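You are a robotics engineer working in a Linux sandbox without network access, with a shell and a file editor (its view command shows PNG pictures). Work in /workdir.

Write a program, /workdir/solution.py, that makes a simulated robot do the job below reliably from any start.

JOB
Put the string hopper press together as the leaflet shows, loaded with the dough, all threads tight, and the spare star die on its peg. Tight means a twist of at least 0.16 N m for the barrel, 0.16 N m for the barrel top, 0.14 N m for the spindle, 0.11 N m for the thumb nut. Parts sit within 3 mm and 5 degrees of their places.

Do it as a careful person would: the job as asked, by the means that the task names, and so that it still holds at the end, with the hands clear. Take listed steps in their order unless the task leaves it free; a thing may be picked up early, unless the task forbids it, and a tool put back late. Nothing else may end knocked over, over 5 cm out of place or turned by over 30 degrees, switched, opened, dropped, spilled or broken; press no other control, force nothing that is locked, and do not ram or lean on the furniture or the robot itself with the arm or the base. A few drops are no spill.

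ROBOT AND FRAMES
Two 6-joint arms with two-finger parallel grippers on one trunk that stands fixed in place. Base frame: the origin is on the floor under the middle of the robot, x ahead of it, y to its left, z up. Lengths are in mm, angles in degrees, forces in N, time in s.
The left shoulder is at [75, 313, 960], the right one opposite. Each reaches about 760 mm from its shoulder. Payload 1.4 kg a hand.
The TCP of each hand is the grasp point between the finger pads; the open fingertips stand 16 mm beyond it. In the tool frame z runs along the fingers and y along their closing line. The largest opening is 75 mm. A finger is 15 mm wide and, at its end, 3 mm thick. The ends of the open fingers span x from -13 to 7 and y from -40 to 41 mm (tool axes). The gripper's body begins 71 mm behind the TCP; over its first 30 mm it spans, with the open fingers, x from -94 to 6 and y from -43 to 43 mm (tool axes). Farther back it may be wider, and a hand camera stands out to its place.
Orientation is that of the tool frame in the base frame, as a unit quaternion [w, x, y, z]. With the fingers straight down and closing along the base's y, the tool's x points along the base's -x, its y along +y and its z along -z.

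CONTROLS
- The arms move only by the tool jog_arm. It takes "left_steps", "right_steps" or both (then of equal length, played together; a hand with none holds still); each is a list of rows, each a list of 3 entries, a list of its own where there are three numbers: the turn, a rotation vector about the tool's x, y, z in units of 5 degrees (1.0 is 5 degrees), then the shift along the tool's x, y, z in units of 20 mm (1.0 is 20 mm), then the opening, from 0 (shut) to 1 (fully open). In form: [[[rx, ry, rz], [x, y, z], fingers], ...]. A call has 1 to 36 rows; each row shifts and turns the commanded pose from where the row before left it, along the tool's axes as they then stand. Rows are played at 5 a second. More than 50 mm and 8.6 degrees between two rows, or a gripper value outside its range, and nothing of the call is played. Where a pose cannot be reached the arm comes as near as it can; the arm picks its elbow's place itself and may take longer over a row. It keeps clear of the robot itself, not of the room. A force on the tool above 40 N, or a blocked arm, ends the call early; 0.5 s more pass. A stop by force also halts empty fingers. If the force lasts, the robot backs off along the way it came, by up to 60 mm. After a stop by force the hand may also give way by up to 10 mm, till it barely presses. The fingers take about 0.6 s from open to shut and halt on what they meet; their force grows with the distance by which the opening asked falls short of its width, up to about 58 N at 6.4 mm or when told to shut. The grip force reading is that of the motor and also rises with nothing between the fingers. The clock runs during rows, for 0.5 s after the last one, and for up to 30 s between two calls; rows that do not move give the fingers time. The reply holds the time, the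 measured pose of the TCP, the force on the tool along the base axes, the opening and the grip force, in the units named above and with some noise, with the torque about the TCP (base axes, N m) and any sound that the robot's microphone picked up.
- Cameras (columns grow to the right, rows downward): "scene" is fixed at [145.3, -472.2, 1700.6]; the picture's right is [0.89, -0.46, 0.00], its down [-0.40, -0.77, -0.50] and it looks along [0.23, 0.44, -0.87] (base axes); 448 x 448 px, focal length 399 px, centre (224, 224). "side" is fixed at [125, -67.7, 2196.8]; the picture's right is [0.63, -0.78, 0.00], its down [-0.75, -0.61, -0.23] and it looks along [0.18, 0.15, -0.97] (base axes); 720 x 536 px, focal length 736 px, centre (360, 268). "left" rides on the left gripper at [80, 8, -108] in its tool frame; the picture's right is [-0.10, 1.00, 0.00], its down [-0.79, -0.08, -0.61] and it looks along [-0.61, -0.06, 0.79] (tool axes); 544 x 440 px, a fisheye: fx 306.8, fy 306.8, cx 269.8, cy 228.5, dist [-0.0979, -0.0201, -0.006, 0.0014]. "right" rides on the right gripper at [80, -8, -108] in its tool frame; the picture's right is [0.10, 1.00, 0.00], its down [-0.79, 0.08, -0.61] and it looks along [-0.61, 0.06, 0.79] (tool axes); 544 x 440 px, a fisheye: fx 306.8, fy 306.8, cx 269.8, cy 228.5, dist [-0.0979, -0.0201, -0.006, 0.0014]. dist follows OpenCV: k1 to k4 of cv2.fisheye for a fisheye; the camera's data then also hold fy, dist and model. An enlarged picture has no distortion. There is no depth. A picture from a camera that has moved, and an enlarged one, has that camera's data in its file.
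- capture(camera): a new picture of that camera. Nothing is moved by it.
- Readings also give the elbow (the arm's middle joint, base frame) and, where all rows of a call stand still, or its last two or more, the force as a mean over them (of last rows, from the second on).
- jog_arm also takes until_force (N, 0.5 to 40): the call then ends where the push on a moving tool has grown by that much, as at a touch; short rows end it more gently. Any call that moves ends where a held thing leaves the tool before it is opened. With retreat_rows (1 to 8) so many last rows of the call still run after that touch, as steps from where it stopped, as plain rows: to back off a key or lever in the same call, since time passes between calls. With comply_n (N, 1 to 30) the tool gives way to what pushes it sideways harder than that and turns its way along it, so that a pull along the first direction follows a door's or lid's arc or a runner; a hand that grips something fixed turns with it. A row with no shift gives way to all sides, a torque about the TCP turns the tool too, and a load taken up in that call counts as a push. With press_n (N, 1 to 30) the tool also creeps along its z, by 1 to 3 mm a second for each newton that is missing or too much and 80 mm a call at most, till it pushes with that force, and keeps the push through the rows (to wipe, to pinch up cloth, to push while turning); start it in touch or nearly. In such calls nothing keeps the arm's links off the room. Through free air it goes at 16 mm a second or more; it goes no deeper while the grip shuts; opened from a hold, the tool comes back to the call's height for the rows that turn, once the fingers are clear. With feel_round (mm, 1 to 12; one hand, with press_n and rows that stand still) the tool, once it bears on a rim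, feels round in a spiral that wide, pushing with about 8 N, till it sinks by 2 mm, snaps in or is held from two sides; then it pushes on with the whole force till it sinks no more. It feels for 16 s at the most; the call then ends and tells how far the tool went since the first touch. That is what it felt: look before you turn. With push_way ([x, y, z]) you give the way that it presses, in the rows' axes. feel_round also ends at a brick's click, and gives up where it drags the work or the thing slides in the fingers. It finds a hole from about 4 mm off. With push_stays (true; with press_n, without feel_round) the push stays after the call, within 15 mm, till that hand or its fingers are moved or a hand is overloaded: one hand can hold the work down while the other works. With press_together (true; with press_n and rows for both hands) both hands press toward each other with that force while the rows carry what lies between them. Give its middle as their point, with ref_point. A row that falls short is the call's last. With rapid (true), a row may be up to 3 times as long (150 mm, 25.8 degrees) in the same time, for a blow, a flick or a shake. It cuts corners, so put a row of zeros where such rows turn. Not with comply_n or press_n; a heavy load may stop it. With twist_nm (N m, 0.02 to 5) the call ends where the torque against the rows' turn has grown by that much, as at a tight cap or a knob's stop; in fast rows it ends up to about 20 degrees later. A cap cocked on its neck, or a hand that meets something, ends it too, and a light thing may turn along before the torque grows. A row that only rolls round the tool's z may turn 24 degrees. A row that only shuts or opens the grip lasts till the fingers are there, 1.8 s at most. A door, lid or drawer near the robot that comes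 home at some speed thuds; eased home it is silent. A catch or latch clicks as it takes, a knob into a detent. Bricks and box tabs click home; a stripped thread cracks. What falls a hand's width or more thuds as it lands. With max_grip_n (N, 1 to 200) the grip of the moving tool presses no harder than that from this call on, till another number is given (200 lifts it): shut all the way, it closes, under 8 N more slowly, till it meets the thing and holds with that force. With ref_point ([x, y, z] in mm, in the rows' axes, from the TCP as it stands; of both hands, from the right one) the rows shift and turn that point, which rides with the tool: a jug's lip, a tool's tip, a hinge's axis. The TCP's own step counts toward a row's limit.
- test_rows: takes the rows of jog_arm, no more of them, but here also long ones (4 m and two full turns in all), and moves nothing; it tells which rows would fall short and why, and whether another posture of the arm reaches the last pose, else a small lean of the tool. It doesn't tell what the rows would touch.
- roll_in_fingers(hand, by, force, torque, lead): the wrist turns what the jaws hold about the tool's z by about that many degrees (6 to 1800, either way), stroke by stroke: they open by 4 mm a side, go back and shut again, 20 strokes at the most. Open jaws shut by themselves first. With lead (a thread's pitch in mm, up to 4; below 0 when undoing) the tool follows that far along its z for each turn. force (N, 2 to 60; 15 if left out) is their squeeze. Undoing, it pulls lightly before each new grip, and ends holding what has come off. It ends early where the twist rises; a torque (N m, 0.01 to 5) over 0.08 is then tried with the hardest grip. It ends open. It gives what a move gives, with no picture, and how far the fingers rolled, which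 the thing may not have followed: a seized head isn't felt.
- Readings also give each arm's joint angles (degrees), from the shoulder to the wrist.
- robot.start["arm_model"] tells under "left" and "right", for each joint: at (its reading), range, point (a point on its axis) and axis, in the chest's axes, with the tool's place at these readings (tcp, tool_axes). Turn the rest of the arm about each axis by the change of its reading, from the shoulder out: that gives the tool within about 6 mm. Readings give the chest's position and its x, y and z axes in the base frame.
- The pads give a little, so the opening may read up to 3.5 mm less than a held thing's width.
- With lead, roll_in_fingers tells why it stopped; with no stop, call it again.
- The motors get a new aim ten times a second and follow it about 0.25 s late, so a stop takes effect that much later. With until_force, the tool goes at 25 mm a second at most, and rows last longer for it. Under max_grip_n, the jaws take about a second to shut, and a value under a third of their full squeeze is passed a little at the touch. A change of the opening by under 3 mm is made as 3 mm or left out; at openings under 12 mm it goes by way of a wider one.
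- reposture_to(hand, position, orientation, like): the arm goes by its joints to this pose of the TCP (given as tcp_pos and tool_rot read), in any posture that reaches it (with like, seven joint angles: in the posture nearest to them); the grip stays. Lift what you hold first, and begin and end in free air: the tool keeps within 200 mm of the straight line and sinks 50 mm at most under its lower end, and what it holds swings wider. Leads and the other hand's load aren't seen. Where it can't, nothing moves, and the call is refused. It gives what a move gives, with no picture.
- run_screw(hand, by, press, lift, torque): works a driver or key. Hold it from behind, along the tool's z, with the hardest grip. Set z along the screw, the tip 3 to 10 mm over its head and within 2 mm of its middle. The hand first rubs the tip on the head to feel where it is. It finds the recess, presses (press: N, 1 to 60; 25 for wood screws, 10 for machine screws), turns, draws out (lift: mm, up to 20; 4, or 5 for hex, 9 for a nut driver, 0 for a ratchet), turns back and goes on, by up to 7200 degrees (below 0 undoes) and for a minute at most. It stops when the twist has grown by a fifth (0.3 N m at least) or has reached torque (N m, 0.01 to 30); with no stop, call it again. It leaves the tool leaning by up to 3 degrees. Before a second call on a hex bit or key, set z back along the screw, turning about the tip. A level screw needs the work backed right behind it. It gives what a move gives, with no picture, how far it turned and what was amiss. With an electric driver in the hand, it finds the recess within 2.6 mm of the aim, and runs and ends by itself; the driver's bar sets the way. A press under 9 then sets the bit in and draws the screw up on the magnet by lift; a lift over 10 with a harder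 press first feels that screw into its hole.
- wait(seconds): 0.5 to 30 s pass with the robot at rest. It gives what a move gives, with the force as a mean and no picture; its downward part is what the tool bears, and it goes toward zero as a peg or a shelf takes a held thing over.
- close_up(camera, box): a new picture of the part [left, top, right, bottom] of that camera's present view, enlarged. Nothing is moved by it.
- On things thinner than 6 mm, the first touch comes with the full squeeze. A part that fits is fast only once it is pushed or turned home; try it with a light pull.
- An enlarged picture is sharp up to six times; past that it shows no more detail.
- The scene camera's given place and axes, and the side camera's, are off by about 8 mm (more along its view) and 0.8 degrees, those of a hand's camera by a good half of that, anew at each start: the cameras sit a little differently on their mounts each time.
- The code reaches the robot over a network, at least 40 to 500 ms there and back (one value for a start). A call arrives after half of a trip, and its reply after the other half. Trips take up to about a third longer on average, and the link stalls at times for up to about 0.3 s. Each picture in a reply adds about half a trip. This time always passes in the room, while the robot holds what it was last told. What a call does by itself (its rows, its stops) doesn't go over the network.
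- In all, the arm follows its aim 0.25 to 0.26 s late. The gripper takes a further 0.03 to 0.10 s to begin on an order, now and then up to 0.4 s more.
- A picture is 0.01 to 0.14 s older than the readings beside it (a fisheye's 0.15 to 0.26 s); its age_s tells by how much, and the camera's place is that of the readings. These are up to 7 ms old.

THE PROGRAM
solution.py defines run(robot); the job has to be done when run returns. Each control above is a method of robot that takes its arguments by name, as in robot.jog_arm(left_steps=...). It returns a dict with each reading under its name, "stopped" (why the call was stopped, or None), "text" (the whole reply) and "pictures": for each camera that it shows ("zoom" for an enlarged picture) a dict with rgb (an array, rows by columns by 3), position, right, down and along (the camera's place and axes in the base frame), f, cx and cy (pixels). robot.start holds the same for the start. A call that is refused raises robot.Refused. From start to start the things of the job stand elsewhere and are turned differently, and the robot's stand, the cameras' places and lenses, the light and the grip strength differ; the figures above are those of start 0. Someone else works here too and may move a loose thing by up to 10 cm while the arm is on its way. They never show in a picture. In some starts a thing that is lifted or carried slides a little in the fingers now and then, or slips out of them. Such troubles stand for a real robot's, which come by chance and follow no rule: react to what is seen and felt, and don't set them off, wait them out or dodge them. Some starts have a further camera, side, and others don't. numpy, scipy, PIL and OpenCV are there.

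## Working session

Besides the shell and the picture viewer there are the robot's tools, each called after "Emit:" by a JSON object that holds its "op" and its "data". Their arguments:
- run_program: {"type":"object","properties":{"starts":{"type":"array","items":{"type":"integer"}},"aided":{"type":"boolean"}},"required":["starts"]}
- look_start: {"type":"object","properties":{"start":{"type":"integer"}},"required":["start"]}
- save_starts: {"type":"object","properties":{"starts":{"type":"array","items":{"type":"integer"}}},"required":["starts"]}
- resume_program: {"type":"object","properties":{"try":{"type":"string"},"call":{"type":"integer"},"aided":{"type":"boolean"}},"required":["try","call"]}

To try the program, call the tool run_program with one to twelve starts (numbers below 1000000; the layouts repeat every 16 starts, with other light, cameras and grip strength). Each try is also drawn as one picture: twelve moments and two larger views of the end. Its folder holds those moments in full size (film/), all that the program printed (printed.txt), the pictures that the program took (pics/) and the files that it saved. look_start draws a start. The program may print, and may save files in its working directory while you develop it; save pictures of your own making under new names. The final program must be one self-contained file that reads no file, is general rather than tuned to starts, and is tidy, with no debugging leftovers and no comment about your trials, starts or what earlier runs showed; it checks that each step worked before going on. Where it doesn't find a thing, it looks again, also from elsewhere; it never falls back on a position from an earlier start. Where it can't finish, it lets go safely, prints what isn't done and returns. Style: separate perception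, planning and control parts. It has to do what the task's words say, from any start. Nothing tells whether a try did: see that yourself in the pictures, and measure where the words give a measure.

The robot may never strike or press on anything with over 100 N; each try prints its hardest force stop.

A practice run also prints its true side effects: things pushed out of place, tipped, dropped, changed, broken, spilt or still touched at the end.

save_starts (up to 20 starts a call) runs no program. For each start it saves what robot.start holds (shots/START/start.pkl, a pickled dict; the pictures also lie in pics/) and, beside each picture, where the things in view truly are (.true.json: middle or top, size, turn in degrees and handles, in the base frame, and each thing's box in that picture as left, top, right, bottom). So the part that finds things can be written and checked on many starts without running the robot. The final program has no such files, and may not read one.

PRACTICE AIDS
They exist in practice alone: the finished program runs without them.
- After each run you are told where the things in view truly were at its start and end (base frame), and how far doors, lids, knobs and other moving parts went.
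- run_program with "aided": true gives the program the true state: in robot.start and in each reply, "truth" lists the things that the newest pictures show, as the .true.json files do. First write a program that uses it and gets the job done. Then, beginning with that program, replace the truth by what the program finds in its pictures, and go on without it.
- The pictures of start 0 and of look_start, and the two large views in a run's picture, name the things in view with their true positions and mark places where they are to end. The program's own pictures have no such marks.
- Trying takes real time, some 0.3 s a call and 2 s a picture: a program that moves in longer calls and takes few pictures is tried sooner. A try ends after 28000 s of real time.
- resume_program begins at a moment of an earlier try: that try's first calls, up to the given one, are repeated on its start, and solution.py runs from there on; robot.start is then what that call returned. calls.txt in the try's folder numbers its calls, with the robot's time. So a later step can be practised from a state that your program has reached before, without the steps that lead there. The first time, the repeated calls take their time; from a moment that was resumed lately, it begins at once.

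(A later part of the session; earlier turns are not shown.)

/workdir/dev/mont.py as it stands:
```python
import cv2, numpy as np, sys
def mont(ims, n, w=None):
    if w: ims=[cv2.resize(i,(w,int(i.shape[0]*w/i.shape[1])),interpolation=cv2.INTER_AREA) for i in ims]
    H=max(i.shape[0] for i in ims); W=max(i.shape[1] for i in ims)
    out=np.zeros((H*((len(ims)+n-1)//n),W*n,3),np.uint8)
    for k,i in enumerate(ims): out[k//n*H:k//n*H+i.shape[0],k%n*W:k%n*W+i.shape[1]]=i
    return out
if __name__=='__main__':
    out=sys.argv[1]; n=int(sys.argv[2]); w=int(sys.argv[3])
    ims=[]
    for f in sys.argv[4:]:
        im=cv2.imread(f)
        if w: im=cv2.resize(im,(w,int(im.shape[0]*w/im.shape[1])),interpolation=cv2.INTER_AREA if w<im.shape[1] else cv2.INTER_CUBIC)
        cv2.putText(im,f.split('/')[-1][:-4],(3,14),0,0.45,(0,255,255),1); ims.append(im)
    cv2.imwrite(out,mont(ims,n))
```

View /workdir/runs/039_start11/film.png

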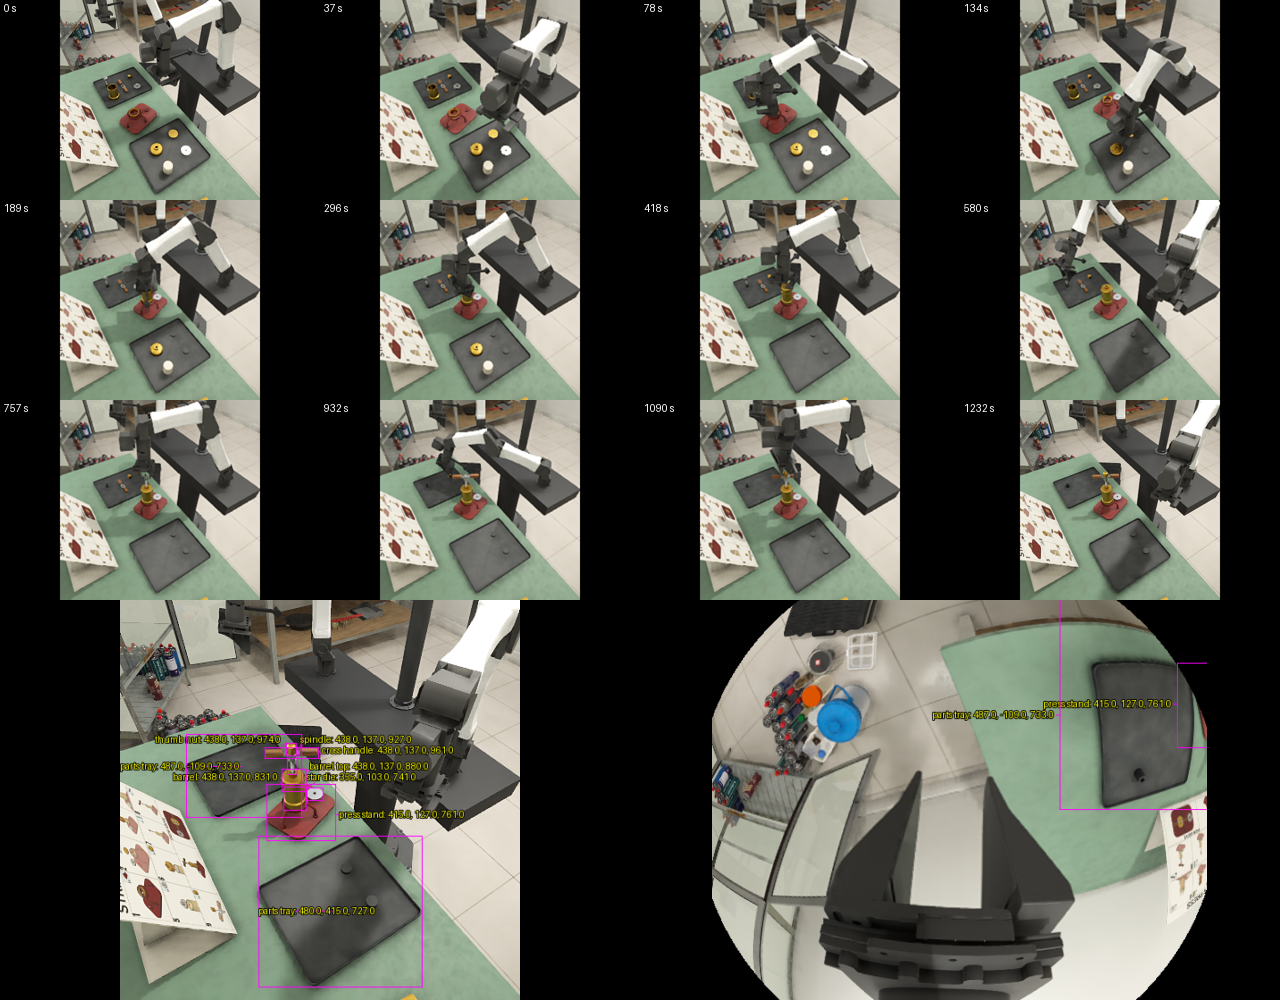

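```bash
cd /workdir/runs/039_start10; python3 ../../dev/mont.py /tmp/m.jpg 4 400 v0278.jpg v0287.jpg v0292.jpg v0298.jpg v0303.jpg v0305.jpg v0309.jpg v0054.jpg; grep -A22 "WATCH fit barrel est" ../039_start11/dev.log | cut -c1-220 | tail -18; sed -n 286,292p calls.txt | cut -c1-400; ls | grep -v "^v0\|^cp" 
```

```text
[177] l follow<slide t332 tip [539.9 489.1 766.1] lag [ 0.31  0.6  -0.09 -0.23  0.48  0.36] mv [ 0.27  4.34 -1.55 -1.82  1.1   0.36] gap 63.7 0.0 f [-10.2  -3.2   0.6] m [-0.07, -0.04, -0.06]
[178] l settle<take t333 tip [537.4 488.4 766.6] lag [ 0.13 -0.05  0.21  0.02 -0.15  0.08] mv [-0.13  0.05 -0.21  0.83 -0.47 -0.08] gap 63.7 0.1 f [-4.7 -2.   0.3] m [0.06, -0.01, 0.0]
[179] l settle<take t334 tip [538.6 487.  765.2] lag [ 0.17  0.84 -0.23  0.06 -0.06  0.06] mv [-0.04 -0.06  0.44 -0.6  -0.64  0.02] gap 63.7 0.1 f [-1.8 -0.5  0.8] m [0.05, 0.04, 0.0]
[180] fit fix_part sup 0.88 d [-0.21  1.2   0.68  0.05 -0.35 -0.  ] sd [0.1  0.05 0.11 0.08 0.17 0.01]
[181] l set_gap<grip t337 tip [538.2 487.  763.1] lag [ 0.08  0.53 -0.11  0.07 -0.33  0.11] mv [ 0.09  0.3  -0.12 -0.01  0.28 -0.05] gap 36.4 3.4 f [1.1 0.5 1. ] m [0.0, 0.06, -0.01]
[182] l follow<slide t339 tip [538.1 487.5 776.3] lag [ 0.04 -1.32 -0.22  0.53 -0.05 -0.07] mv [-0.04 -0.41 -2.38  3.01  0.05  0.07] gap 36.4 3.5 f [-4.5 -1.8 -2.7] m [0.01, -0.05, -0.05]
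[182] WATCH take dough  off [ 99. 351.] z 16 yaw 69 tilt 0 stand [437. 136.] 22 
[182] CHECKPOINT cp0182_take_dough 182 real 361s
[183] l follow<travel t344 tip [441.1 135.7 923.8] lag [ 0.4  -1.4   1.23 -0.7   0.38  0.03] mv [ 44.65 -33.52  25.7    7.95  -1.06   0.12] gap 36.4 2.8 f [ 7.9 -2.9  1.6] m [-0.02, 0.05, -0.01]
[184] fit fit_hold sup 0.85 d [-0.59 -0.01  0.49  0.03  0.05  1.11] sd [0.12 0.11 0.2  0.15 0.14 1.13]
[184] fit fix_hand sup 0.94 d [-0.27 -0.68  0.51  0.01  0.11 -0.17] sd [0.11 0.09 0.24 0.04 0.05 0.09]
[184] WATCH bring dough  off [-0.  3.] z 165 yaw 24 tilt 1 stand [437. 136.] 22 
[185] l follow<slide t346 tip [441.9 136.8 914.9] lag [ 0.57 -0.72  0.55 -0.41  0.28 -0.3 ] mv [ 0.14 -0.08  2.08 -2.25  0.54  0.09] gap 36.4 3.4 f [ 5.1 -1.7  0.9] m [-0.03, 0.07, 0.03]
[186] l settle<line_up t347 tip [441.8 137.7 913.8] lag [ 0.31 -0.04 -0.2   0.11 -0.22  0.14] mv [-0.31  0.04  0.2  -0.11 -0.65 -0.14] gap 36.4 3.8 f [-7.2  1.6 -3.3] m [0.01, -0.13, 0.1]
[187] l settle<line_up t348 tip [443.1 134.5 914. ] lag [ 0.24  0.08 -0.35  0.2  -0.43 -0.01] mv [ 0.08 -0.12  0.15 -0.61 -0.57  0.14] gap 36.4 2.6 f [ 3.4 -1.   0.1] m [0.1, 0.0, 0.04]
[188] l settle<line_up t349 tip [441.1 135.2 914. ] lag [ 0.22 -0.03 -0.19  0.12 -0.01 -0.01] mv [ 0.02  0.11 -0.16  0.63  0.01  0.01] gap 36.4 3.5 f [-1.3  1.  -2. ] m [-0.03, -0.03, 0.07]
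[189] fit fit_hold sup 0.79 d [-0.57 -0.05  0.49 -0.04 -0.    1.46] sd [0.09 0.08 0.15 0.12 0.12 0.92]
[189] fit fix_hand sup 0.91 d [ 1.09  1.7  -0.43  0.1  -0.08  0.19] sd [0.09 0.07 0.16 0.03 0.04 0.07]
286 448.0 s jog_arm
287 448.1 s close_up
288 451.9 s jog_arm
289 452.7 s reposture_to
290 454.5 s jog_arm
291 460.0 s jog_arm
292 460.1 s close_up
calls.txt
dev.log
film
film.png
looks.pkl
pics
printed.txt
solution.py
```

View /tmp/m.jpg

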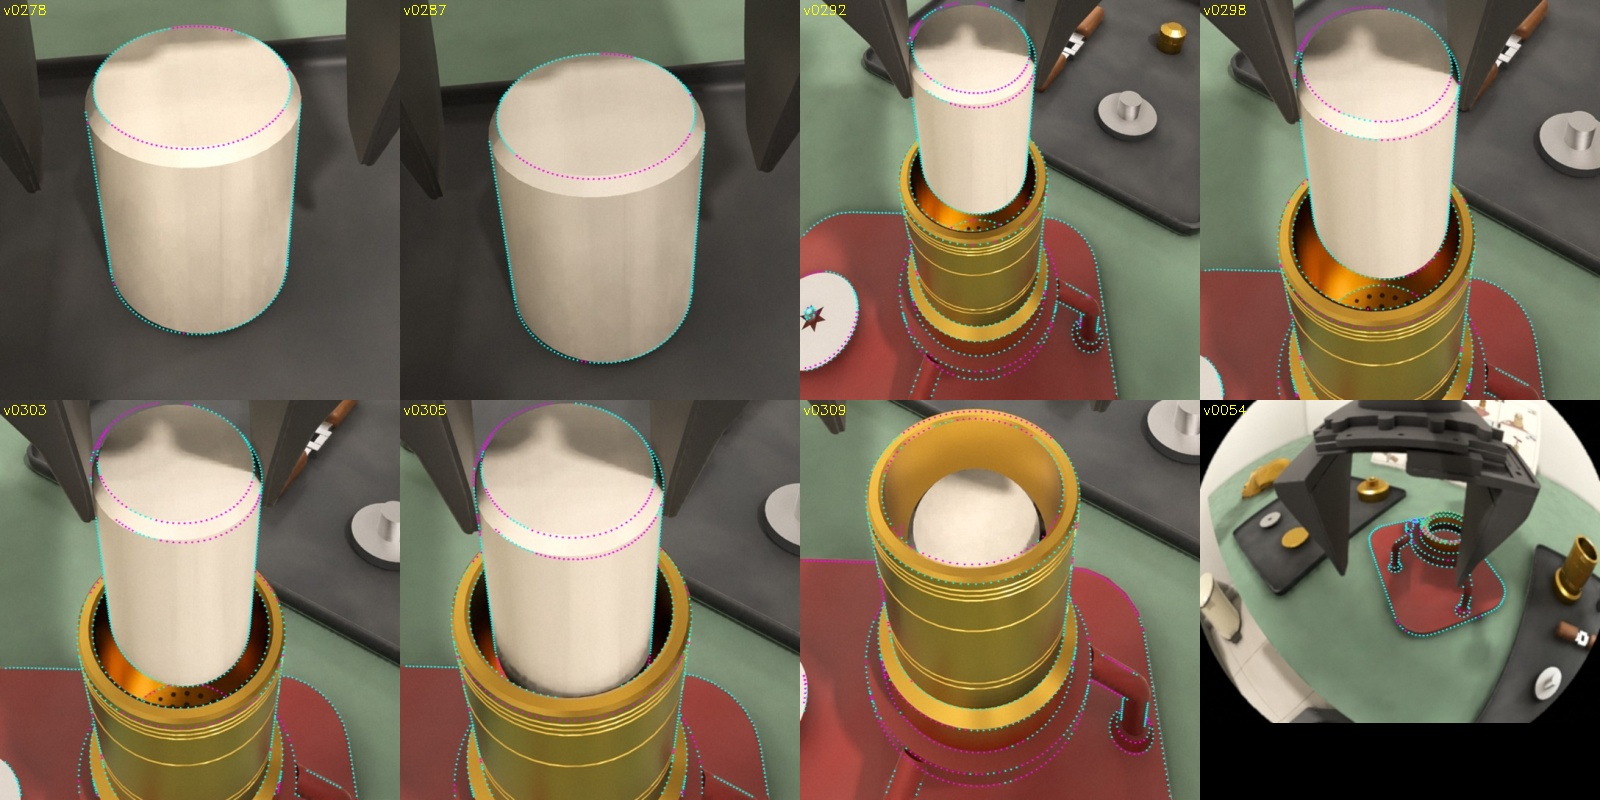

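```bash
cd /workdir; cat > solution.py <<'EOF'
def run(robot):
    def row(g): return [[0,0,0],[0,0,0],g/75]
    def go(rows,**k):
        r=robot.jog_arm(left_steps=[row(g) for g in rows],**k)
        print(rows[-1],k,r['clock'],r['left_finger_gap'],r['left_grip_force'],r['stopped'])
    go([34.9]*3,max_grip_n=3)
    for i in range(3): go([34.9]*2)
    go([60]*3)
EOF
```

```text
(no output)
```

Emit:
{"op": "resume_program", "data": {"try": "039_start10", "call": 287, "aided": true}}

```text
start 10: the program ran to its end; ended at 455 s after 5 calls; force stops 0; side effects: none; picture: runs/040_start10/film.png
truly, at the start (base frame, mm): press stand middle [582.0, -41.0, 761.0], turned -111.0 degrees; brass die middle [415.0, 155.0, 735.0], turned -90.0 degrees; star die middle [415.0, 260.0, 735.0], turned -90.0 degrees; dough roll middle [555.0, 287.0, 751.0], turned -38.0 degrees; piston middle [400.0, -246.0, 736.0], turned -88.0 degrees; cross handle middle [477.0, -293.0, 731.0], turned -88.0 degrees; barrel middle [555.0, -240.0, 765.0], turned -88.0 degrees; barrel top middle [590.0, 141.0, 742.0], turned 56.0 degrees; spindle middle [559.0, -345.0, 769.0], turned -88.0 degrees; thumb nut middle [404.0, -351.0, 736.0], turned -88.0 degrees; parts tray middle [477.0, -303.0, 733.0], turned -88.0 degrees; yellow t-shirt middle [532.0, 550.0, 742.0], its own corners (two of the hem, then the upper outer ends) [[481.0, 526.0, 723.0], [536.0, 556.0, 722.0], [565.0, 488.0, 721.0], [488.0, 665.0, 721.0]], the middle of its top edge [577.0, 585.0, 722.0], 22% lying open; parts tray middle [480.0, 215.0, 727.0], turned -90.0 degrees
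truly, at the end (base frame, mm): press stand middle [420.0, -42.0, 761.0], turned -145.0 degrees; brass die middle [400.0, -57.0, 800.0], turned -116.0 degrees; star die middle [471.0, -5.0, 741.0], turned -91.0 degrees; dough roll middle [555.0, 287.0, 751.0], turned -38.0 degrees; piston middle [400.0, -246.0, 736.0], turned -88.0 degrees; cross handle middle [477.0, -293.0, 731.0], turned -88.0 degrees; barrel middle [399.0, -57.0, 831.0], turned -11.0 degrees; barrel top middle [590.0, 141.0, 742.0], turned 56.0 degrees; spindle middle [559.0, -345.0, 769.0], turned -88.0 degrees; thumb nut middle [404.0, -351.0, 736.0], turned -88.0 degrees; parts tray middle [480.0, 215.0, 727.0], turned -90.0 degrees; yellow t-shirt middle [532.0, 550.0, 742.0], its own corners (two of the hem, then the upper outer ends) [[481.0, 526.0, 723.0], [536.0, 556.0, 722.0], [565.0, 488.0, 721.0], [488.0, 665.0, 721.0]], the middle of its top edge [577.0, 585.0, 722.0], 22% lying open; parts tray middle [477.0, -303.0, 733.0], turned -88.0 degrees; leaflet middle [831.0, 71.0, 853.0], turned -92.0 degrees
34.9 {'max_grip_n': 3} 450.9 35.8 3.3 None
34.9 {} 451.8 35.8 4.1 None
34.9 {} 452.8 35.8 3.6 None
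34.9 {} 453.8 35.8 4.1 None
60 {} 455.1 59.8 0.1 None
```

```bash
cd /workdir; cat > solution.py <<'EOF'
def run(robot):
    def row(g): return [[0,0,0],[0,0,0],g/75]
    def go(rows,**k):
        r=robot.jog_arm(left_steps=[row(g) for g in rows],**k)
        return '%.1f:%.1f/%.1f%s'%(r['clock'],r['left_finger_gap'],r['left_grip_force'],'!' if r['stopped'] else '')
    for i in range(10):
        print(go([34.9]*3,max_grip_n=3),go([34.9]*2),go([63.4]*3))
EOF
```

```text
(no output)
```

Emit:
{"op": "resume_program", "data": {"try": "039_start10", "call": 287, "aided": true}}

```text
start 10: the program ran to its end; ended at 499 s after 30 calls; force stops 0; side effects: none; picture: runs/041_start10/film.png
truly, at the start (base frame, mm): press stand middle [582.0, -41.0, 761.0], turned -111.0 degrees; brass die middle [415.0, 155.0, 735.0], turned -90.0 degrees; star die middle [415.0, 260.0, 735.0], turned -90.0 degrees; dough roll middle [555.0, 287.0, 751.0], turned -38.0 degrees; piston middle [400.0, -246.0, 736.0], turned -88.0 degrees; cross handle middle [477.0, -293.0, 731.0], turned -88.0 degrees; barrel middle [555.0, -240.0, 765.0], turned -88.0 degrees; barrel top middle [590.0, 141.0, 742.0], turned 56.0 degrees; spindle middle [559.0, -345.0, 769.0], turned -88.0 degrees; thumb nut middle [404.0, -351.0, 736.0], turned -88.0 degrees; parts tray middle [477.0, -303.0, 733.0], turned -88.0 degrees; yellow t-shirt middle [532.0, 550.0, 742.0], its own corners (two of the hem, then the upper outer ends) [[481.0, 526.0, 723.0], [536.0, 556.0, 722.0], [565.0, 488.0, 721.0], [488.0, 665.0, 721.0]], the middle of its top edge [577.0, 585.0, 722.0], 22% lying open; parts tray middle [480.0, 215.0, 727.0], turned -90.0 degrees
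truly, at the end (base frame, mm): press stand middle [420.0, -42.0, 761.0], turned -145.0 degrees; brass die middle [400.0, -57.0, 800.0], turned -116.0 degrees; star die middle [471.0, -5.0, 741.0], turned -91.0 degrees; dough roll middle [556.0, 287.0, 751.0], turned -39.0 degrees; piston middle [400.0, -246.0, 736.0], turned -88.0 degrees; cross handle middle [477.0, -293.0, 731.0], turned -88.0 degrees; barrel middle [399.0, -57.0, 831.0], turned -11.0 degrees; barrel top middle [590.0, 141.0, 742.0], turned 56.0 degrees; spindle middle [559.0, -345.0, 769.0], turned -88.0 degrees; thumb nut middle [404.0, -351.0, 736.0], turned -88.0 degrees; parts tray middle [480.0, 215.0, 727.0], turned -90.0 degrees; yellow t-shirt middle [532.0, 550.0, 742.0], its own corners (two of the hem, then the upper outer ends) [[481.0, 526.0, 723.0], [536.0, 556.0, 722.0], [565.0, 488.0, 721.0], [488.0, 665.0, 721.0]], the middle of its top edge [577.0, 585.0, 722.0], 22% lying open; parts tray middle [477.0, -303.0, 733.0], turned -88.0 degrees; leaflet middle [831.0, 71.0, 853.0], turned -92.0 degrees
450.9:35.8/4.3 451.8:35.8/3.9 453.2:63.8/0.0
456.0:37.4/1.8 456.9:37.4/2.3 458.3:63.6/0.1
461.1:35.5/3.5 462.1:35.5/4.3 463.4:63.6/0.0
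466.2:35.5/3.9 467.2:35.5/4.1 468.6:63.6/0.1
471.3:35.5/3.7 472.3:35.5/4.1 473.7:63.6/0.1
476.4:35.5/3.7 477.4:35.5/3.9 478.8:63.6/0.1
481.6:35.5/3.6 482.5:35.5/4.4 483.9:63.6/0.1
486.7:36.2/2.7 487.6:36.2/3.1 489.0:63.4/0.1
491.8:35.3/4.4 492.8:35.3/4.4 494.1:63.4/0.0
496.9:36.2/3.3 497.9:36.2/3.7 499.2:63.1/0.0
```

```bash
cd /workdir; cat > solution.py <<'EOF'
def run(robot):
    def row(g): return [[0,0,0],[0,0,0],g/75]
    def go(rows,**k):
        r=robot.jog_arm(left_steps=[row(g) for g in rows],**k)
        return '%.1f:%.1f/%.1f%s'%(r['clock'],r['left_finger_gap'],r['left_grip_force'],'!' if r['stopped'] else '')
    for g in (38,37,36.5,36,35.5,35,34.5,34,33.5,33,32.5,32,36):
        print(g,go([43]*2,max_grip_n=12),go([g]*3),go([g]*2),go([g]*2))
    go([60]*2)
EOF
```

```text
(no output)
```

Emit:
{"op": "resume_program", "data": {"try": "039_start10", "call": 287, "aided": true}}

```text
start 10: the program ran to its end; ended at 511 s after 53 calls; force stops 0; side effects: press dough broken; picture: runs/042_start10/film.png
truly, at the start (base frame, mm): press stand middle [582.0, -41.0, 761.0], turned -111.0 degrees; brass die middle [415.0, 155.0, 735.0], turned -90.0 degrees; star die middle [415.0, 260.0, 735.0], turned -90.0 degrees; dough roll middle [555.0, 287.0, 751.0], turned -38.0 degrees; piston middle [400.0, -246.0, 736.0], turned -88.0 degrees; cross handle middle [477.0, -293.0, 731.0], turned -88.0 degrees; barrel middle [555.0, -240.0, 765.0], turned -88.0 degrees; barrel top middle [590.0, 141.0, 742.0], turned 56.0 degrees; spindle middle [559.0, -345.0, 769.0], turned -88.0 degrees; thumb nut middle [404.0, -351.0, 736.0], turned -88.0 degrees; parts tray middle [477.0, -303.0, 733.0], turned -88.0 degrees; yellow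 t-shirt middle [532.0, 550.0, 742.0], its own corners (two of the hem, then the upper outer ends) [[481.0, 526.0, 723.0], [536.0, 556.0, 722.0], [565.0, 488.0, 721.0], [488.0, 665.0, 721.0]], the middle of its top edge [577.0, 585.0, 722.0], 22% lying open; parts tray middle [480.0, 215.0, 727.0], turned -90.0 degrees
truly, at the end (base frame, mm): press stand middle [420.0, -42.0, 761.0], turned -145.0 degrees; brass die middle [400.0, -57.0, 800.0], turned -116.0 degrees; star die middle [471.0, -5.0, 741.0], turned -91.0 degrees; dough roll middle [556.0, 289.0, 751.0], turned -39.0 degrees; piston middle [400.0, -246.0, 736.0], turned -88.0 degrees; cross handle middle [477.0, -293.0, 731.0], turned -88.0 degrees; barrel middle [399.0, -57.0, 831.0], turned -11.0 degrees; barrel top middle [590.0, 141.0, 742.0], turned 56.0 degrees; spindle middle [559.0, -345.0, 769.0], turned -88.0 degrees; thumb nut middle [404.0, -351.0, 736.0], turned -88.0 degrees; parts tray middle [480.0, 215.0, 727.0], turned -90.0 degrees; yellow t-shirt middle [532.0, 550.0, 742.0], its own corners (two of the hem, then the upper outer ends) [[481.0, 526.0, 723.0], [536.0, 556.0, 722.0], [565.0, 488.0, 721.0], [488.0, 665.0, 721.0]], the middle of its top edge [577.0, 585.0, 722.0], 22% lying open; parts tray middle [477.0, -303.0, 733.0], turned -88.0 degrees; leaflet middle [831.0, 71.0, 853.0], turned -92.0 degrees
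38 450.6:42.5/0.2 452.2:37.7/1.9! 453.1:37.7/1.9 454.1:37.7/2.3
37 455.1:42.7/0.1 456.5:36.0/3.7! 457.5:36.0/3.3 458.5:36.0/3.8
36.5 459.7:43.0/0.0 461.6:36.0/3.7! 462.6:36.0/3.7 463.6:36.0/3.4
36 464.8:43.0/0.0 466.2:36.0/3.4! 467.2:36.0/3.7 468.2:36.0/3.7
35.5 469.4:43.0/0.0 470.7:36.0/3.7 471.7:36.0/3.3 472.7:36.0/3.4
35 473.8:43.0/0.0 475.4:34.6/0.1! 476.4:34.8/1.9 477.4:34.8/1.8
34.5 478.5:42.7/0.1 479.9:34.3/2.2! 480.9:34.3/1.7 481.8:34.3/1.8
34 482.8:43.4/0.1 484.3:33.1/2.3! 485.3:33.4/2.9 486.3:33.4/3.3
33.5 487.4:43.2/0.1 489.0:32.9/3.7! 490.0:32.9/3.6 491.0:32.9/3.7
33 492.1:43.0/0.1 493.9:32.6/3.7! 494.9:32.6/3.6 495.8:32.6/3.9
32.5 496.8:42.7/0.2 498.4:32.6/3.2 499.3:32.6/3.5 500.3:32.6/3.8
32 501.5:42.7/0.1 503.4:32.6/3.4 504.4:32.6/3.8 505.4:32.6/3.5
36 506.6:42.7/0.1 507.9:34.3/1.6 508.9:34.3/2.1 509.9:34.3/2.1
```

```bash
cd /workdir; cat > solution.py <<'EOF'
def run(robot):
    def row(g,z=0,y=0): return [[0,0,0],[0,y/20,z/20],g/75]
    def go(rows,**k):
        r=robot.jog_arm(left_steps=rows,**k)
        return '%.1f/%.1f%s'%(r['left_finger_gap'],r['left_grip_force'],'!' if r['stopped'] else '')
    def z():
        r=robot.capture(camera='left')
        t=[t for t in r['truth'] if t['name']=='dough roll'][0]
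        return '%.1f,%d'%(r['pictures']['left']['position'][2]-t['centre'][2],t['tilt'])
    for g,f in ((37.6,2.5),(37,2.5),(37,3),(36.4,2.5),(36.4,3)):
        out=[g,f,go([row(44)]*2,max_grip_n=f),go([row(g)]*3),go([row(g,-5)]*5+[row(g)]),z()]
        for i in range(3): out+=[go([row(g,0,s) for s in (8,8,0,-8,-8,-8,-8,0,8,8)]*3),z()]
        out+=[go([row(g,5)]*5+[row(g)]*2),go([row(56)]*2)]
        print(*out)
EOF
```

```text
(no output)
```

Emit:
{"op": "resume_program", "data": {"try": "039_start10", "call": 287, "aided": true}}

```text
start 10: the program ran to its end; ended at 593 s after 60 calls; force stops 0; side effects: press dough broken; picture: runs/043_start10/film.png
truly, at the start (base frame, mm): press stand middle [582.0, -41.0, 761.0], turned -111.0 degrees; brass die middle [415.0, 155.0, 735.0], turned -90.0 degrees; star die middle [415.0, 260.0, 735.0], turned -90.0 degrees; dough roll middle [555.0, 287.0, 751.0], turned -38.0 degrees; piston middle [400.0, -246.0, 736.0], turned -88.0 degrees; cross handle middle [477.0, -293.0, 731.0], turned -88.0 degrees; barrel middle [555.0, -240.0, 765.0], turned -88.0 degrees; barrel top middle [590.0, 141.0, 742.0], turned 56.0 degrees; spindle middle [559.0, -345.0, 769.0], turned -88.0 degrees; thumb nut middle [404.0, -351.0, 736.0], turned -88.0 degrees; parts tray middle [477.0, -303.0, 733.0], turned -88.0 degrees; yellow t-shirt middle [532.0, 550.0, 742.0], its own corners (two of the hem, then the upper outer ends) [[481.0, 526.0, 723.0], [536.0, 556.0, 722.0], [565.0, 488.0, 721.0], [488.0, 665.0, 721.0]], the middle of its top edge [577.0, 585.0, 722.0], 22% lying open; parts tray middle [480.0, 215.0, 727.0], turned -90.0 degrees
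truly, at the end (base frame, mm): press stand middle [420.0, -42.0, 761.0], turned -145.0 degrees; brass die middle [400.0, -57.0, 800.0], turned -116.0 degrees; star die middle [471.0, -5.0, 741.0], turned -91.0 degrees; dough roll middle [533.0, 279.0, 751.0], turned -25.0 degrees; piston middle [400.0, -246.0, 736.0], turned -88.0 degrees; cross handle middle [477.0, -293.0, 731.0], turned -88.0 degrees; barrel middle [399.0, -57.0, 831.0], turned -11.0 degrees; barrel top middle [590.0, 141.0, 742.0], turned 56.0 degrees; spindle middle [559.0, -345.0, 769.0], turned -88.0 degrees; thumb nut middle [404.0, -351.0, 736.0], turned -88.0 degrees; parts tray middle [480.0, 215.0, 727.0], turned -90.0 degrees; yellow t-shirt middle [532.0, 550.0, 742.0], its own corners (two of the hem, then the upper outer ends) [[481.0, 526.0, 723.0], [536.0, 556.0, 722.0], [565.0, 488.0, 721.0], [488.0, 665.0, 721.0]], the middle of its top edge [577.0, 585.0, 722.0], 22% lying open; parts tray middle [477.0, -303.0, 733.0], turned -88.0 degrees; leaflet middle [831.0, 71.0, 853.0], turned -92.0 degrees
37.6 2.5 44.9/0.2 39.4/3.9! 37.9/0.1! 110.3,0 37.9/1.0 110.4,0 37.9/0.3 110.4,0 37.9/1.0 110.3,0 37.9/0.4 55.9/0.0
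37 2.5 43.0/0.1 36.2/1.3 36.2/0.6 101.4,0 36.2/1.2 102.2,1 36.2/1.3 102.7,1 36.2/0.7 102.0,1 36.2/1.2 56.2/0.0
37 3 44.4/0.1 37.2/0.5 37.4/1.3 102.8,1 36.7/0.4 104.3,0 36.7/0.3 104.9,0 36.7/0.2 105.7,0 36.7/0.7 55.7/0.0
36.4 2.5 42.7/0.1 33.6/4.1! 36.7/0.7 114.3,0 36.2/1.2 116.0,0 36.2/0.6 116.4,0 36.2/0.7 116.7,0 36.2/0.7 56.2/0.0
36.4 3 43.2/0.1 36.2/0.4 36.2/0.6 111.0,6 36.2/0.2 115.8,3 36.2/0.4 117.5,1 36.2/0.0 117.6,0 36.2/0.0 56.2/0.0
```

```bash
cd /workdir; cat > solution.py <<'EOF'
def run(robot):
    def row(g): return [[0,0,0],[0,0,0],g/75]
    def go(rows,**k):
        r=robot.jog_arm(left_steps=[row(g) for g in rows],**k)
        return '%.1f:%.1f/%.1f%s'%(r['clock']%100,r['left_finger_gap'],r['left_grip_force'],'!' if r['stopped'] else '')
    for i in range(18):
        f=(1.5,2,2.5)[i//6]
        print(f,go([0]*3,max_grip_n=f),go([0]*2),go([55+i%6*1.7]*3))
EOF
```

```text
(no output)
```

Emit:
{"op": "resume_program", "data": {"try": "039_start10", "call": 287, "aided": true}}

```text
start 10: the program ran to its end; ended at 538 s after 54 calls; force stops 0; side effects: none; picture: runs/044_start10/film.png
truly, at the start (base frame, mm): press stand middle [582.0, -41.0, 761.0], turned -111.0 degrees; brass die middle [415.0, 155.0, 735.0], turned -90.0 degrees; star die middle [415.0, 260.0, 735.0], turned -90.0 degrees; dough roll middle [555.0, 287.0, 751.0], turned -38.0 degrees; piston middle [400.0, -246.0, 736.0], turned -88.0 degrees; cross handle middle [477.0, -293.0, 731.0], turned -88.0 degrees; barrel middle [555.0, -240.0, 765.0], turned -88.0 degrees; barrel top middle [590.0, 141.0, 742.0], turned 56.0 degrees; spindle middle [559.0, -345.0, 769.0], turned -88.0 degrees; thumb nut middle [404.0, -351.0, 736.0], turned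 -88.0 degrees; parts tray middle [477.0, -303.0, 733.0], turned -88.0 degrees; yellow t-shirt middle [532.0, 550.0, 742.0], its own corners (two of the hem, then the upper outer ends) [[481.0, 526.0, 723.0], [536.0, 556.0, 722.0], [565.0, 488.0, 721.0], [488.0, 665.0, 721.0]], the middle of its top edge [577.0, 585.0, 722.0], 22% lying open; parts tray middle [480.0, 215.0, 727.0], turned -90.0 degrees
truly, at the end (base frame, mm): press stand middle [420.0, -42.0, 761.0], turned -145.0 degrees; brass die middle [400.0, -57.0, 800.0], turned -116.0 degrees; star die middle [471.0, -5.0, 741.0], turned -91.0 degrees; dough roll middle [556.0, 288.0, 751.0], turned -39.0 degrees; piston middle [400.0, -246.0, 736.0], turned -88.0 degrees; cross handle middle [477.0, -293.0, 731.0], turned -88.0 degrees; barrel middle [399.0, -57.0, 831.0], turned -11.0 degrees; barrel top middle [590.0, 141.0, 742.0], turned 56.0 degrees; spindle middle [559.0, -345.0, 769.0], turned -88.0 degrees; thumb nut middle [404.0, -351.0, 736.0], turned -88.0 degrees; parts tray middle [480.0, 215.0, 727.0], turned -90.0 degrees; yellow t-shirt middle [532.0, 550.0, 742.0], its own corners (two of the hem, then the upper outer ends) [[481.0, 526.0, 723.0], [536.0, 556.0, 722.0], [565.0, 488.0, 721.0], [488.0, 665.0, 721.0]], the middle of its top edge [577.0, 585.0, 722.0], 22% lying open; parts tray middle [477.0, -303.0, 733.0], turned -88.0 degrees; leaflet middle [831.0, 71.0, 853.0], turned -92.0 degrees
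1.5 51.4:35.0/5.2 52.4:35.0/4.9 53.7:55.2/0.0
1.5 55.7:36.5/2.9 56.7:36.7/2.4 58.0:56.6/0.1
1.5 60.4:37.9/1.7 61.4:37.9/1.8 62.8:58.1/0.0
1.5 65.6:34.8/4.4 66.6:34.8/5.2 68.0:59.8/0.0
1.5 71.1:34.8/5.1 72.1:34.8/5.7 73.4:61.7/0.1
1.5 76.0:36.5/3.5 77.0:36.5/3.2 78.3:63.4/0.0
2 81.6:34.3/5.7 82.6:34.3/5.9 83.9:55.4/0.1
2 86.1:36.0/2.9 87.1:36.0/3.2 88.5:57.1/0.1
2 91.4:35.0/4.6 92.4:35.3/4.5 93.7:58.3/0.1
2 96.1:36.0/3.4 97.1:36.0/3.5 98.4:60.0/0.0
2 1.0:38.4/1.3 2.0:38.4/1.4 3.4:62.4/0.1
2 5.9:37.9/1.9 6.9:37.9/1.5 8.7:63.8/0.0
2.5 11.3:37.7/1.9 12.2:37.7/1.6 13.6:54.7/0.0
2.5 15.8:35.5/4.1 16.8:35.5/4.0 18.1:56.6/0.0
2.5 20.5:35.5/3.7 21.5:35.5/3.7 22.8:58.6/0.0
2.5 25.6:36.2/3.2 26.5:36.2/2.8 27.9:60.2/0.0
2.5 30.5:36.0/3.6 31.5:36.0/3.9 32.8:62.2/0.0
2.5 35.6:37.7/2.0 36.6:37.7/2.4 37.9:63.6/0.0
```

```bash
cd /workdir; cat > solution.py <<'EOF'
def run(robot):
    def row(g): return [[0,0,0],[0,0,0],g/75]
    def go(rows,**k):
        r=robot.jog_arm(left_steps=[row(g) for g in rows],**k)
        return '%.1f/%.1f%s'%(r['left_finger_gap'],r['left_grip_force'],'!' if r['stopped'] else '')
    go([60]*2,max_grip_n=200)
    for g in (37.5,37,36.5,36,35.5,35):
        for s in (43.5,47,63):
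            print(g,s,*[go([s]*2)+' '+go([g]*3)+' |' for i in range(3)])
    go([60]*2)
EOF
```

```text
(no output)
```

Emit:
{"op": "resume_program", "data": {"try": "039_start10", "call": 287, "aided": true}}

```text
start 10: the program ran to its end; ended at 579 s after 110 calls; force stops 0; side effects: press dough broken; picture: runs/045_start10/film.png
truly, at the start (base frame, mm): press stand middle [582.0, -41.0, 761.0], turned -111.0 degrees; brass die middle [415.0, 155.0, 735.0], turned -90.0 degrees; star die middle [415.0, 260.0, 735.0], turned -90.0 degrees; dough roll middle [555.0, 287.0, 751.0], turned -38.0 degrees; piston middle [400.0, -246.0, 736.0], turned -88.0 degrees; cross handle middle [477.0, -293.0, 731.0], turned -88.0 degrees; barrel middle [555.0, -240.0, 765.0], turned -88.0 degrees; barrel top middle [590.0, 141.0, 742.0], turned 56.0 degrees; spindle middle [559.0, -345.0, 769.0], turned -88.0 degrees; thumb nut middle [404.0, -351.0, 736.0], turned -88.0 degrees; parts tray middle [477.0, -303.0, 733.0], turned -88.0 degrees; yellow t-shirt middle [532.0, 550.0, 742.0], its own corners (two of the hem, then the upper outer ends) [[481.0, 526.0, 723.0], [536.0, 556.0, 722.0], [565.0, 488.0, 721.0], [488.0, 665.0, 721.0]], the middle of its top edge [577.0, 585.0, 722.0], 22% lying open; parts tray middle [480.0, 215.0, 727.0], turned -90.0 degrees
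truly, at the end (base frame, mm): press stand middle [420.0, -42.0, 761.0], turned -145.0 degrees; brass die middle [400.0, -57.0, 800.0], turned -116.0 degrees; star die middle [471.0, -5.0, 741.0], turned -91.0 degrees; dough roll middle [555.0, 291.0, 751.0], turned -35.0 degrees; piston middle [400.0, -246.0, 736.0], turned -88.0 degrees; cross handle middle [477.0, -293.0, 731.0], turned -88.0 degrees; barrel middle [399.0, -57.0, 831.0], turned -11.0 degrees; barrel top middle [590.0, 141.0, 742.0], turned 56.0 degrees; spindle middle [559.0, -345.0, 769.0], turned -88.0 degrees; thumb nut middle [404.0, -351.0, 736.0], turned -88.0 degrees; parts tray middle [480.0, 215.0, 727.0], turned -90.0 degrees; yellow t-shirt middle [532.0, 550.0, 742.0], its own corners (two of the hem, then the upper outer ends) [[481.0, 526.0, 723.0], [536.0, 556.0, 722.0], [565.0, 488.0, 721.0], [488.0, 665.0, 721.0]], the middle of its top edge [577.0, 585.0, 722.0], 22% lying open; parts tray middle [477.0, -303.0, 733.0], turned -88.0 degrees; leaflet middle [831.0, 71.0, 853.0], turned -92.0 degrees
37.5 43.5 43.9/0.0 37.0/2.1! | 43.9/0.1 37.0/3.0! | 43.9/0.1 37.0/2.4! |
37.5 47 47.0/0.2 37.4/2.3! | 47.5/0.2 37.9/1.6 | 46.8/0.1 37.0/2.9! |
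37.5 63 62.9/0.0 36.5/2.4! | 62.6/0.0 37.0/2.5! | 62.9/0.0 37.9/0.1! |
37 43.5 43.9/0.0 37.4/0.0! | 43.4/0.1 35.3/1.5 | 43.2/0.0 38.2/0.5 |
37 47 47.3/0.0 38.2/0.8 | 47.3/0.0 38.2/0.3 | 47.3/0.0 35.3/1.5 |
37 63 63.1/0.1 35.3/2.1 | 63.4/0.0 38.2/0.7 | 63.1/0.1 35.3/1.7 |
36.5 43.5 43.2/0.1 36.5/0.8! | 43.4/0.1 36.5/0.9! | 43.7/0.0 35.0/1.9 |
36.5 47 47.0/0.2 35.0/2.5 | 47.0/0.0 36.2/0.9! | 47.3/0.0 36.5/0.8! |
36.5 63 63.6/0.1 36.5/0.7! | 62.6/0.0 35.3/2.3! | 63.1/0.1 36.5/1.4! |
36 43.5 43.4/0.1 35.0/2.3! | 43.2/0.0 35.0/1.5! | 43.0/0.0 35.0/2.0! |
36 47 47.0/0.0 34.8/1.9! | 46.8/0.1 36.0/1.4! | 47.0/0.0 35.0/2.3! |
36 63 62.9/0.2 35.0/2.0! | 62.9/0.0 34.8/1.9! | 62.9/0.2 36.0/1.6! |
35.5 43.5 43.2/0.1 35.5/1.7! | 43.4/0.1 35.8/1.4 | 43.7/0.1 34.8/2.0! |
35.5 47 46.8/0.0 34.8/2.9! | 46.8/0.0 34.6/3.0! | 46.6/0.0 34.6/2.6! |
35.5 63 62.6/0.1 34.8/2.3! | 62.6/0.0 34.8/1.9! | 62.9/0.0 34.6/2.6! |
35 43.5 43.4/0.0 35.0/2.3! | 43.9/0.0 35.3/2.4 | 43.2/0.1 34.1/3.6! |
35 47 46.8/0.1 35.3/2.1 | 47.3/0.0 34.6/0.3! | 46.6/0.2 34.8/0.3! |
35 63 62.9/0.0 34.8/0.6! | 62.9/0.0 35.0/0.1! | 63.1/0.0 33.4/2.8! |
```

```bash
cd /workdir; cat > solution.py <<'EOF'
def run(robot):
    def row(g): return [[0,0,0],[0,0,0],g/75]
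    def go(rows,**k):
        r=robot.jog_arm(left_steps=[row(g) for g in rows],**k)
        return '%.1f/%.1f%s'%(r['left_finger_gap'],r['left_grip_force'],'!' if r['stopped'] else '')
    for f in (3,200):
        go([60]*2,max_grip_n=f)
        for g in (37.4,37,36.6,36.2):
            print(f,g,*[' '.join([go([g+k*3.2]*2) for k in (3,2,1,0)][1:])+' |' for i in range(4)])
    go([60]*2)
EOF
```

```text
(no output)
```

Emit:
{"op": "resume_program", "data": {"try": "039_start10", "call": 287, "aided": true}}

```text
start 10: the program ran to its end; ended at 586 s after 131 calls; force stops 0; side effects: press dough broken; picture: runs/046_start10/film.png
truly, at the start (base frame, mm): press stand middle [582.0, -41.0, 761.0], turned -111.0 degrees; brass die middle [415.0, 155.0, 735.0], turned -90.0 degrees; star die middle [415.0, 260.0, 735.0], turned -90.0 degrees; dough roll middle [555.0, 287.0, 751.0], turned -38.0 degrees; piston middle [400.0, -246.0, 736.0], turned -88.0 degrees; cross handle middle [477.0, -293.0, 731.0], turned -88.0 degrees; barrel middle [555.0, -240.0, 765.0], turned -88.0 degrees; barrel top middle [590.0, 141.0, 742.0], turned 56.0 degrees; spindle middle [559.0, -345.0, 769.0], turned -88.0 degrees; thumb nut middle [404.0, -351.0, 736.0], turned -88.0 degrees; parts tray middle [477.0, -303.0, 733.0], turned -88.0 degrees; yellow t-shirt middle [532.0, 550.0, 742.0], its own corners (two of the hem, then the upper outer ends) [[481.0, 526.0, 723.0], [536.0, 556.0, 722.0], [565.0, 488.0, 721.0], [488.0, 665.0, 721.0]], the middle of its top edge [577.0, 585.0, 722.0], 22% lying open; parts tray middle [480.0, 215.0, 727.0], turned -90.0 degrees
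truly, at the end (base frame, mm): press stand middle [420.0, -42.0, 761.0], turned -145.0 degrees; brass die middle [400.0, -57.0, 800.0], turned -116.0 degrees; star die middle [471.0, -5.0, 741.0], turned -91.0 degrees; dough roll middle [555.0, 288.0, 751.0], turned -35.0 degrees; piston middle [400.0, -246.0, 736.0], turned -88.0 degrees; cross handle middle [477.0, -293.0, 731.0], turned -88.0 degrees; barrel middle [399.0, -57.0, 831.0], turned -11.0 degrees; barrel top middle [590.0, 141.0, 742.0], turned 56.0 degrees; spindle middle [559.0, -345.0, 769.0], turned -88.0 degrees; thumb nut middle [404.0, -351.0, 736.0], turned -88.0 degrees; parts tray middle [480.0, 215.0, 727.0], turned -90.0 degrees; yellow t-shirt middle [532.0, 550.0, 742.0], its own corners (two of the hem, then the upper outer ends) [[481.0, 526.0, 723.0], [536.0, 556.0, 722.0], [565.0, 488.0, 721.0], [488.0, 665.0, 721.0]], the middle of its top edge [577.0, 585.0, 722.0], 22% lying open; parts tray middle [477.0, -303.0, 733.0], turned -88.0 degrees; leaflet middle [831.0, 71.0, 853.0], turned -92.0 degrees
3 37.4 43.9/0.0 40.8/0.5 37.4/1.2! | 43.4/0.1 39.6/0.0 36.7/1.2 | 42.7/0.1 39.6/0.0 36.0/1.6 | 44.2/0.0 40.1/0.0 36.5/1.6 |
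3 37 43.4/0.1 39.4/0.0 35.8/2.3 | 42.7/0.1 38.9/0.5 36.2/9.3 | 42.7/0.1 38.6/0.0 37.9/0.1 | 43.9/0.1 40.8/0.1 37.0/0.2! |
3 36.6 43.0/0.2 38.9/0.1 35.3/1.4 | 42.2/0.1 39.1/0.1 36.5/0.5 | 42.5/0.1 38.4/0.0 35.3/2.3 | 42.0/0.2 39.1/0.1 36.2/1.5! |
3 36.2 43.2/0.1 40.3/0.0 34.8/1.8 | 43.0/0.1 39.8/0.0 36.0/1.2! | 42.0/0.1 38.2/0.1 35.5/1.1 | 42.5/0.0 39.4/0.2 36.5/0.7 |
200 37.4 43.4/0.0 40.6/0.1 37.4/0.7 | 43.4/0.0 40.6/0.1 37.7/0.3 | 43.7/0.0 40.6/0.1 37.7/0.5 | 43.7/0.0 40.8/0.1 37.7/0.2 |
200 37 43.7/0.0 39.6/0.1 36.7/0.5 | 43.7/0.0 39.8/0.1 37.0/0.6 | 43.0/0.0 39.8/0.1 37.0/0.6 | 43.0/0.2 40.1/0.1 37.2/0.4 |
200 36.6 43.2/0.0 40.1/0.1 34.8/1.7 | 43.0/0.0 39.8/0.1 34.8/1.9! | 43.0/0.0 39.8/0.0 34.8/2.0 | 42.7/0.0 39.8/0.0 34.8/1.6! |
200 36.2 43.0/0.1 39.8/0.0 36.0/1.2! | 43.0/0.1 38.9/0.1 36.2/1.1! | 42.2/0.1 39.1/0.0 36.5/1.1 | 42.5/0.1 39.4/0.1 34.8/1.9! |
```

```bash
cd /workdir; cat > solution.py <<'EOF'
import random
def run(robot):
    def row(g): return [[0,0,0],[0,0,0],g/75]
    def go(rows,**k):
        r=robot.jog_arm(left_steps=[row(g) for g in rows],**k)
        return '%.1f/%.1f%s'%(r['left_finger_gap'],r['left_grip_force'],'!' if r['stopped'] else '')
    for f,lo in ((1,58),(1,46),(2.5,58),(2.5,46),(3.5,58)):
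        out=[]
        for i in range(12):
            go([lo+random.random()*4]*2);out.append(go([0]*3,max_grip_n=f))
        print(f,lo,*out)
    go([60]*2)
EOF
```

```text
(no output)
```

Emit:
{"op": "resume_program", "data": {"try": "039_start10", "call": 287, "aided": true}}

```text
start 10: the program ran to its end; ended at 664 s after 121 calls; force stops 0; side effects: none; picture: runs/047_start10/film.png
truly, at the start (base frame, mm): press stand middle [582.0, -41.0, 761.0], turned -111.0 degrees; brass die middle [415.0, 155.0, 735.0], turned -90.0 degrees; star die middle [415.0, 260.0, 735.0], turned -90.0 degrees; dough roll middle [555.0, 287.0, 751.0], turned -38.0 degrees; piston middle [400.0, -246.0, 736.0], turned -88.0 degrees; cross handle middle [477.0, -293.0, 731.0], turned -88.0 degrees; barrel middle [555.0, -240.0, 765.0], turned -88.0 degrees; barrel top middle [590.0, 141.0, 742.0], turned 56.0 degrees; spindle middle [559.0, -345.0, 769.0], turned -88.0 degrees; thumb nut middle [404.0, -351.0, 736.0], turned -88.0 degrees; parts tray middle [477.0, -303.0, 733.0], turned -88.0 degrees; yellow t-shirt middle [532.0, 550.0, 742.0], its own corners (two of the hem, then the upper outer ends) [[481.0, 526.0, 723.0], [536.0, 556.0, 722.0], [565.0, 488.0, 721.0], [488.0, 665.0, 721.0]], the middle of its top edge [577.0, 585.0, 722.0], 22% lying open; parts tray middle [480.0, 215.0, 727.0], turned -90.0 degrees
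truly, at the end (base frame, mm): press stand middle [420.0, -42.0, 761.0], turned -145.0 degrees; brass die middle [400.0, -57.0, 800.0], turned -116.0 degrees; star die middle [471.0, -5.0, 741.0], turned -91.0 degrees; dough roll middle [556.0, 290.0, 751.0], turned -36.0 degrees; piston middle [400.0, -246.0, 736.0], turned -88.0 degrees; cross handle middle [477.0, -293.0, 731.0], turned -88.0 degrees; barrel middle [399.0, -57.0, 831.0], turned -11.0 degrees; barrel top middle [590.0, 141.0, 742.0], turned 56.0 degrees; spindle middle [559.0, -345.0, 769.0], turned -88.0 degrees; thumb nut middle [404.0, -351.0, 736.0], turned -88.0 degrees; parts tray middle [480.0, 215.0, 727.0], turned -90.0 degrees; yellow t-shirt middle [532.0, 550.0, 742.0], its own corners (two of the hem, then the upper outer ends) [[481.0, 526.0, 723.0], [536.0, 556.0, 722.0], [565.0, 488.0, 721.0], [488.0, 665.0, 721.0]], the middle of its top edge [577.0, 585.0, 722.0], 22% lying open; parts tray middle [477.0, -303.0, 733.0], turned -88.0 degrees; leaflet middle [831.0, 71.0, 853.0], turned -92.0 degrees
1 58 39.1/1.4 39.1/1.2 39.4/1.3 37.0/2.5 38.9/1.0 38.4/1.6 39.6/0.7 36.2/3.1 38.4/1.2 38.6/1.4 38.2/1.5 36.5/2.0
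1 46 34.6/13.7 38.9/0.8 39.1/0.7 39.1/0.6 36.7/1.7 38.9/1.4 39.1/0.6 38.4/1.4 37.9/1.5 35.8/3.5 38.9/1.2 34.1/11.6
2.5 58 35.5/3.8 34.3/5.4 37.9/1.3 35.8/2.9 36.5/3.3 37.9/1.9 33.8/5.9 35.8/3.4 33.8/5.7 37.4/2.0 35.5/3.9 36.0/3.0
2.5 46 34.3/5.1 36.0/3.1 37.4/2.3 36.2/3.0 37.9/1.4 33.1/13.6 32.9/5.5 34.6/2.9 34.6/3.6 32.6/10.5 36.5/2.2 35.5/2.5
3.5 58 33.6/4.2 33.8/3.8 34.6/2.6 33.6/4.1 34.6/2.7 34.6/2.9 32.4/13.3 32.4/17.1 33.4/4.2 32.9/6.0 33.1/5.4 33.8/4.0
```

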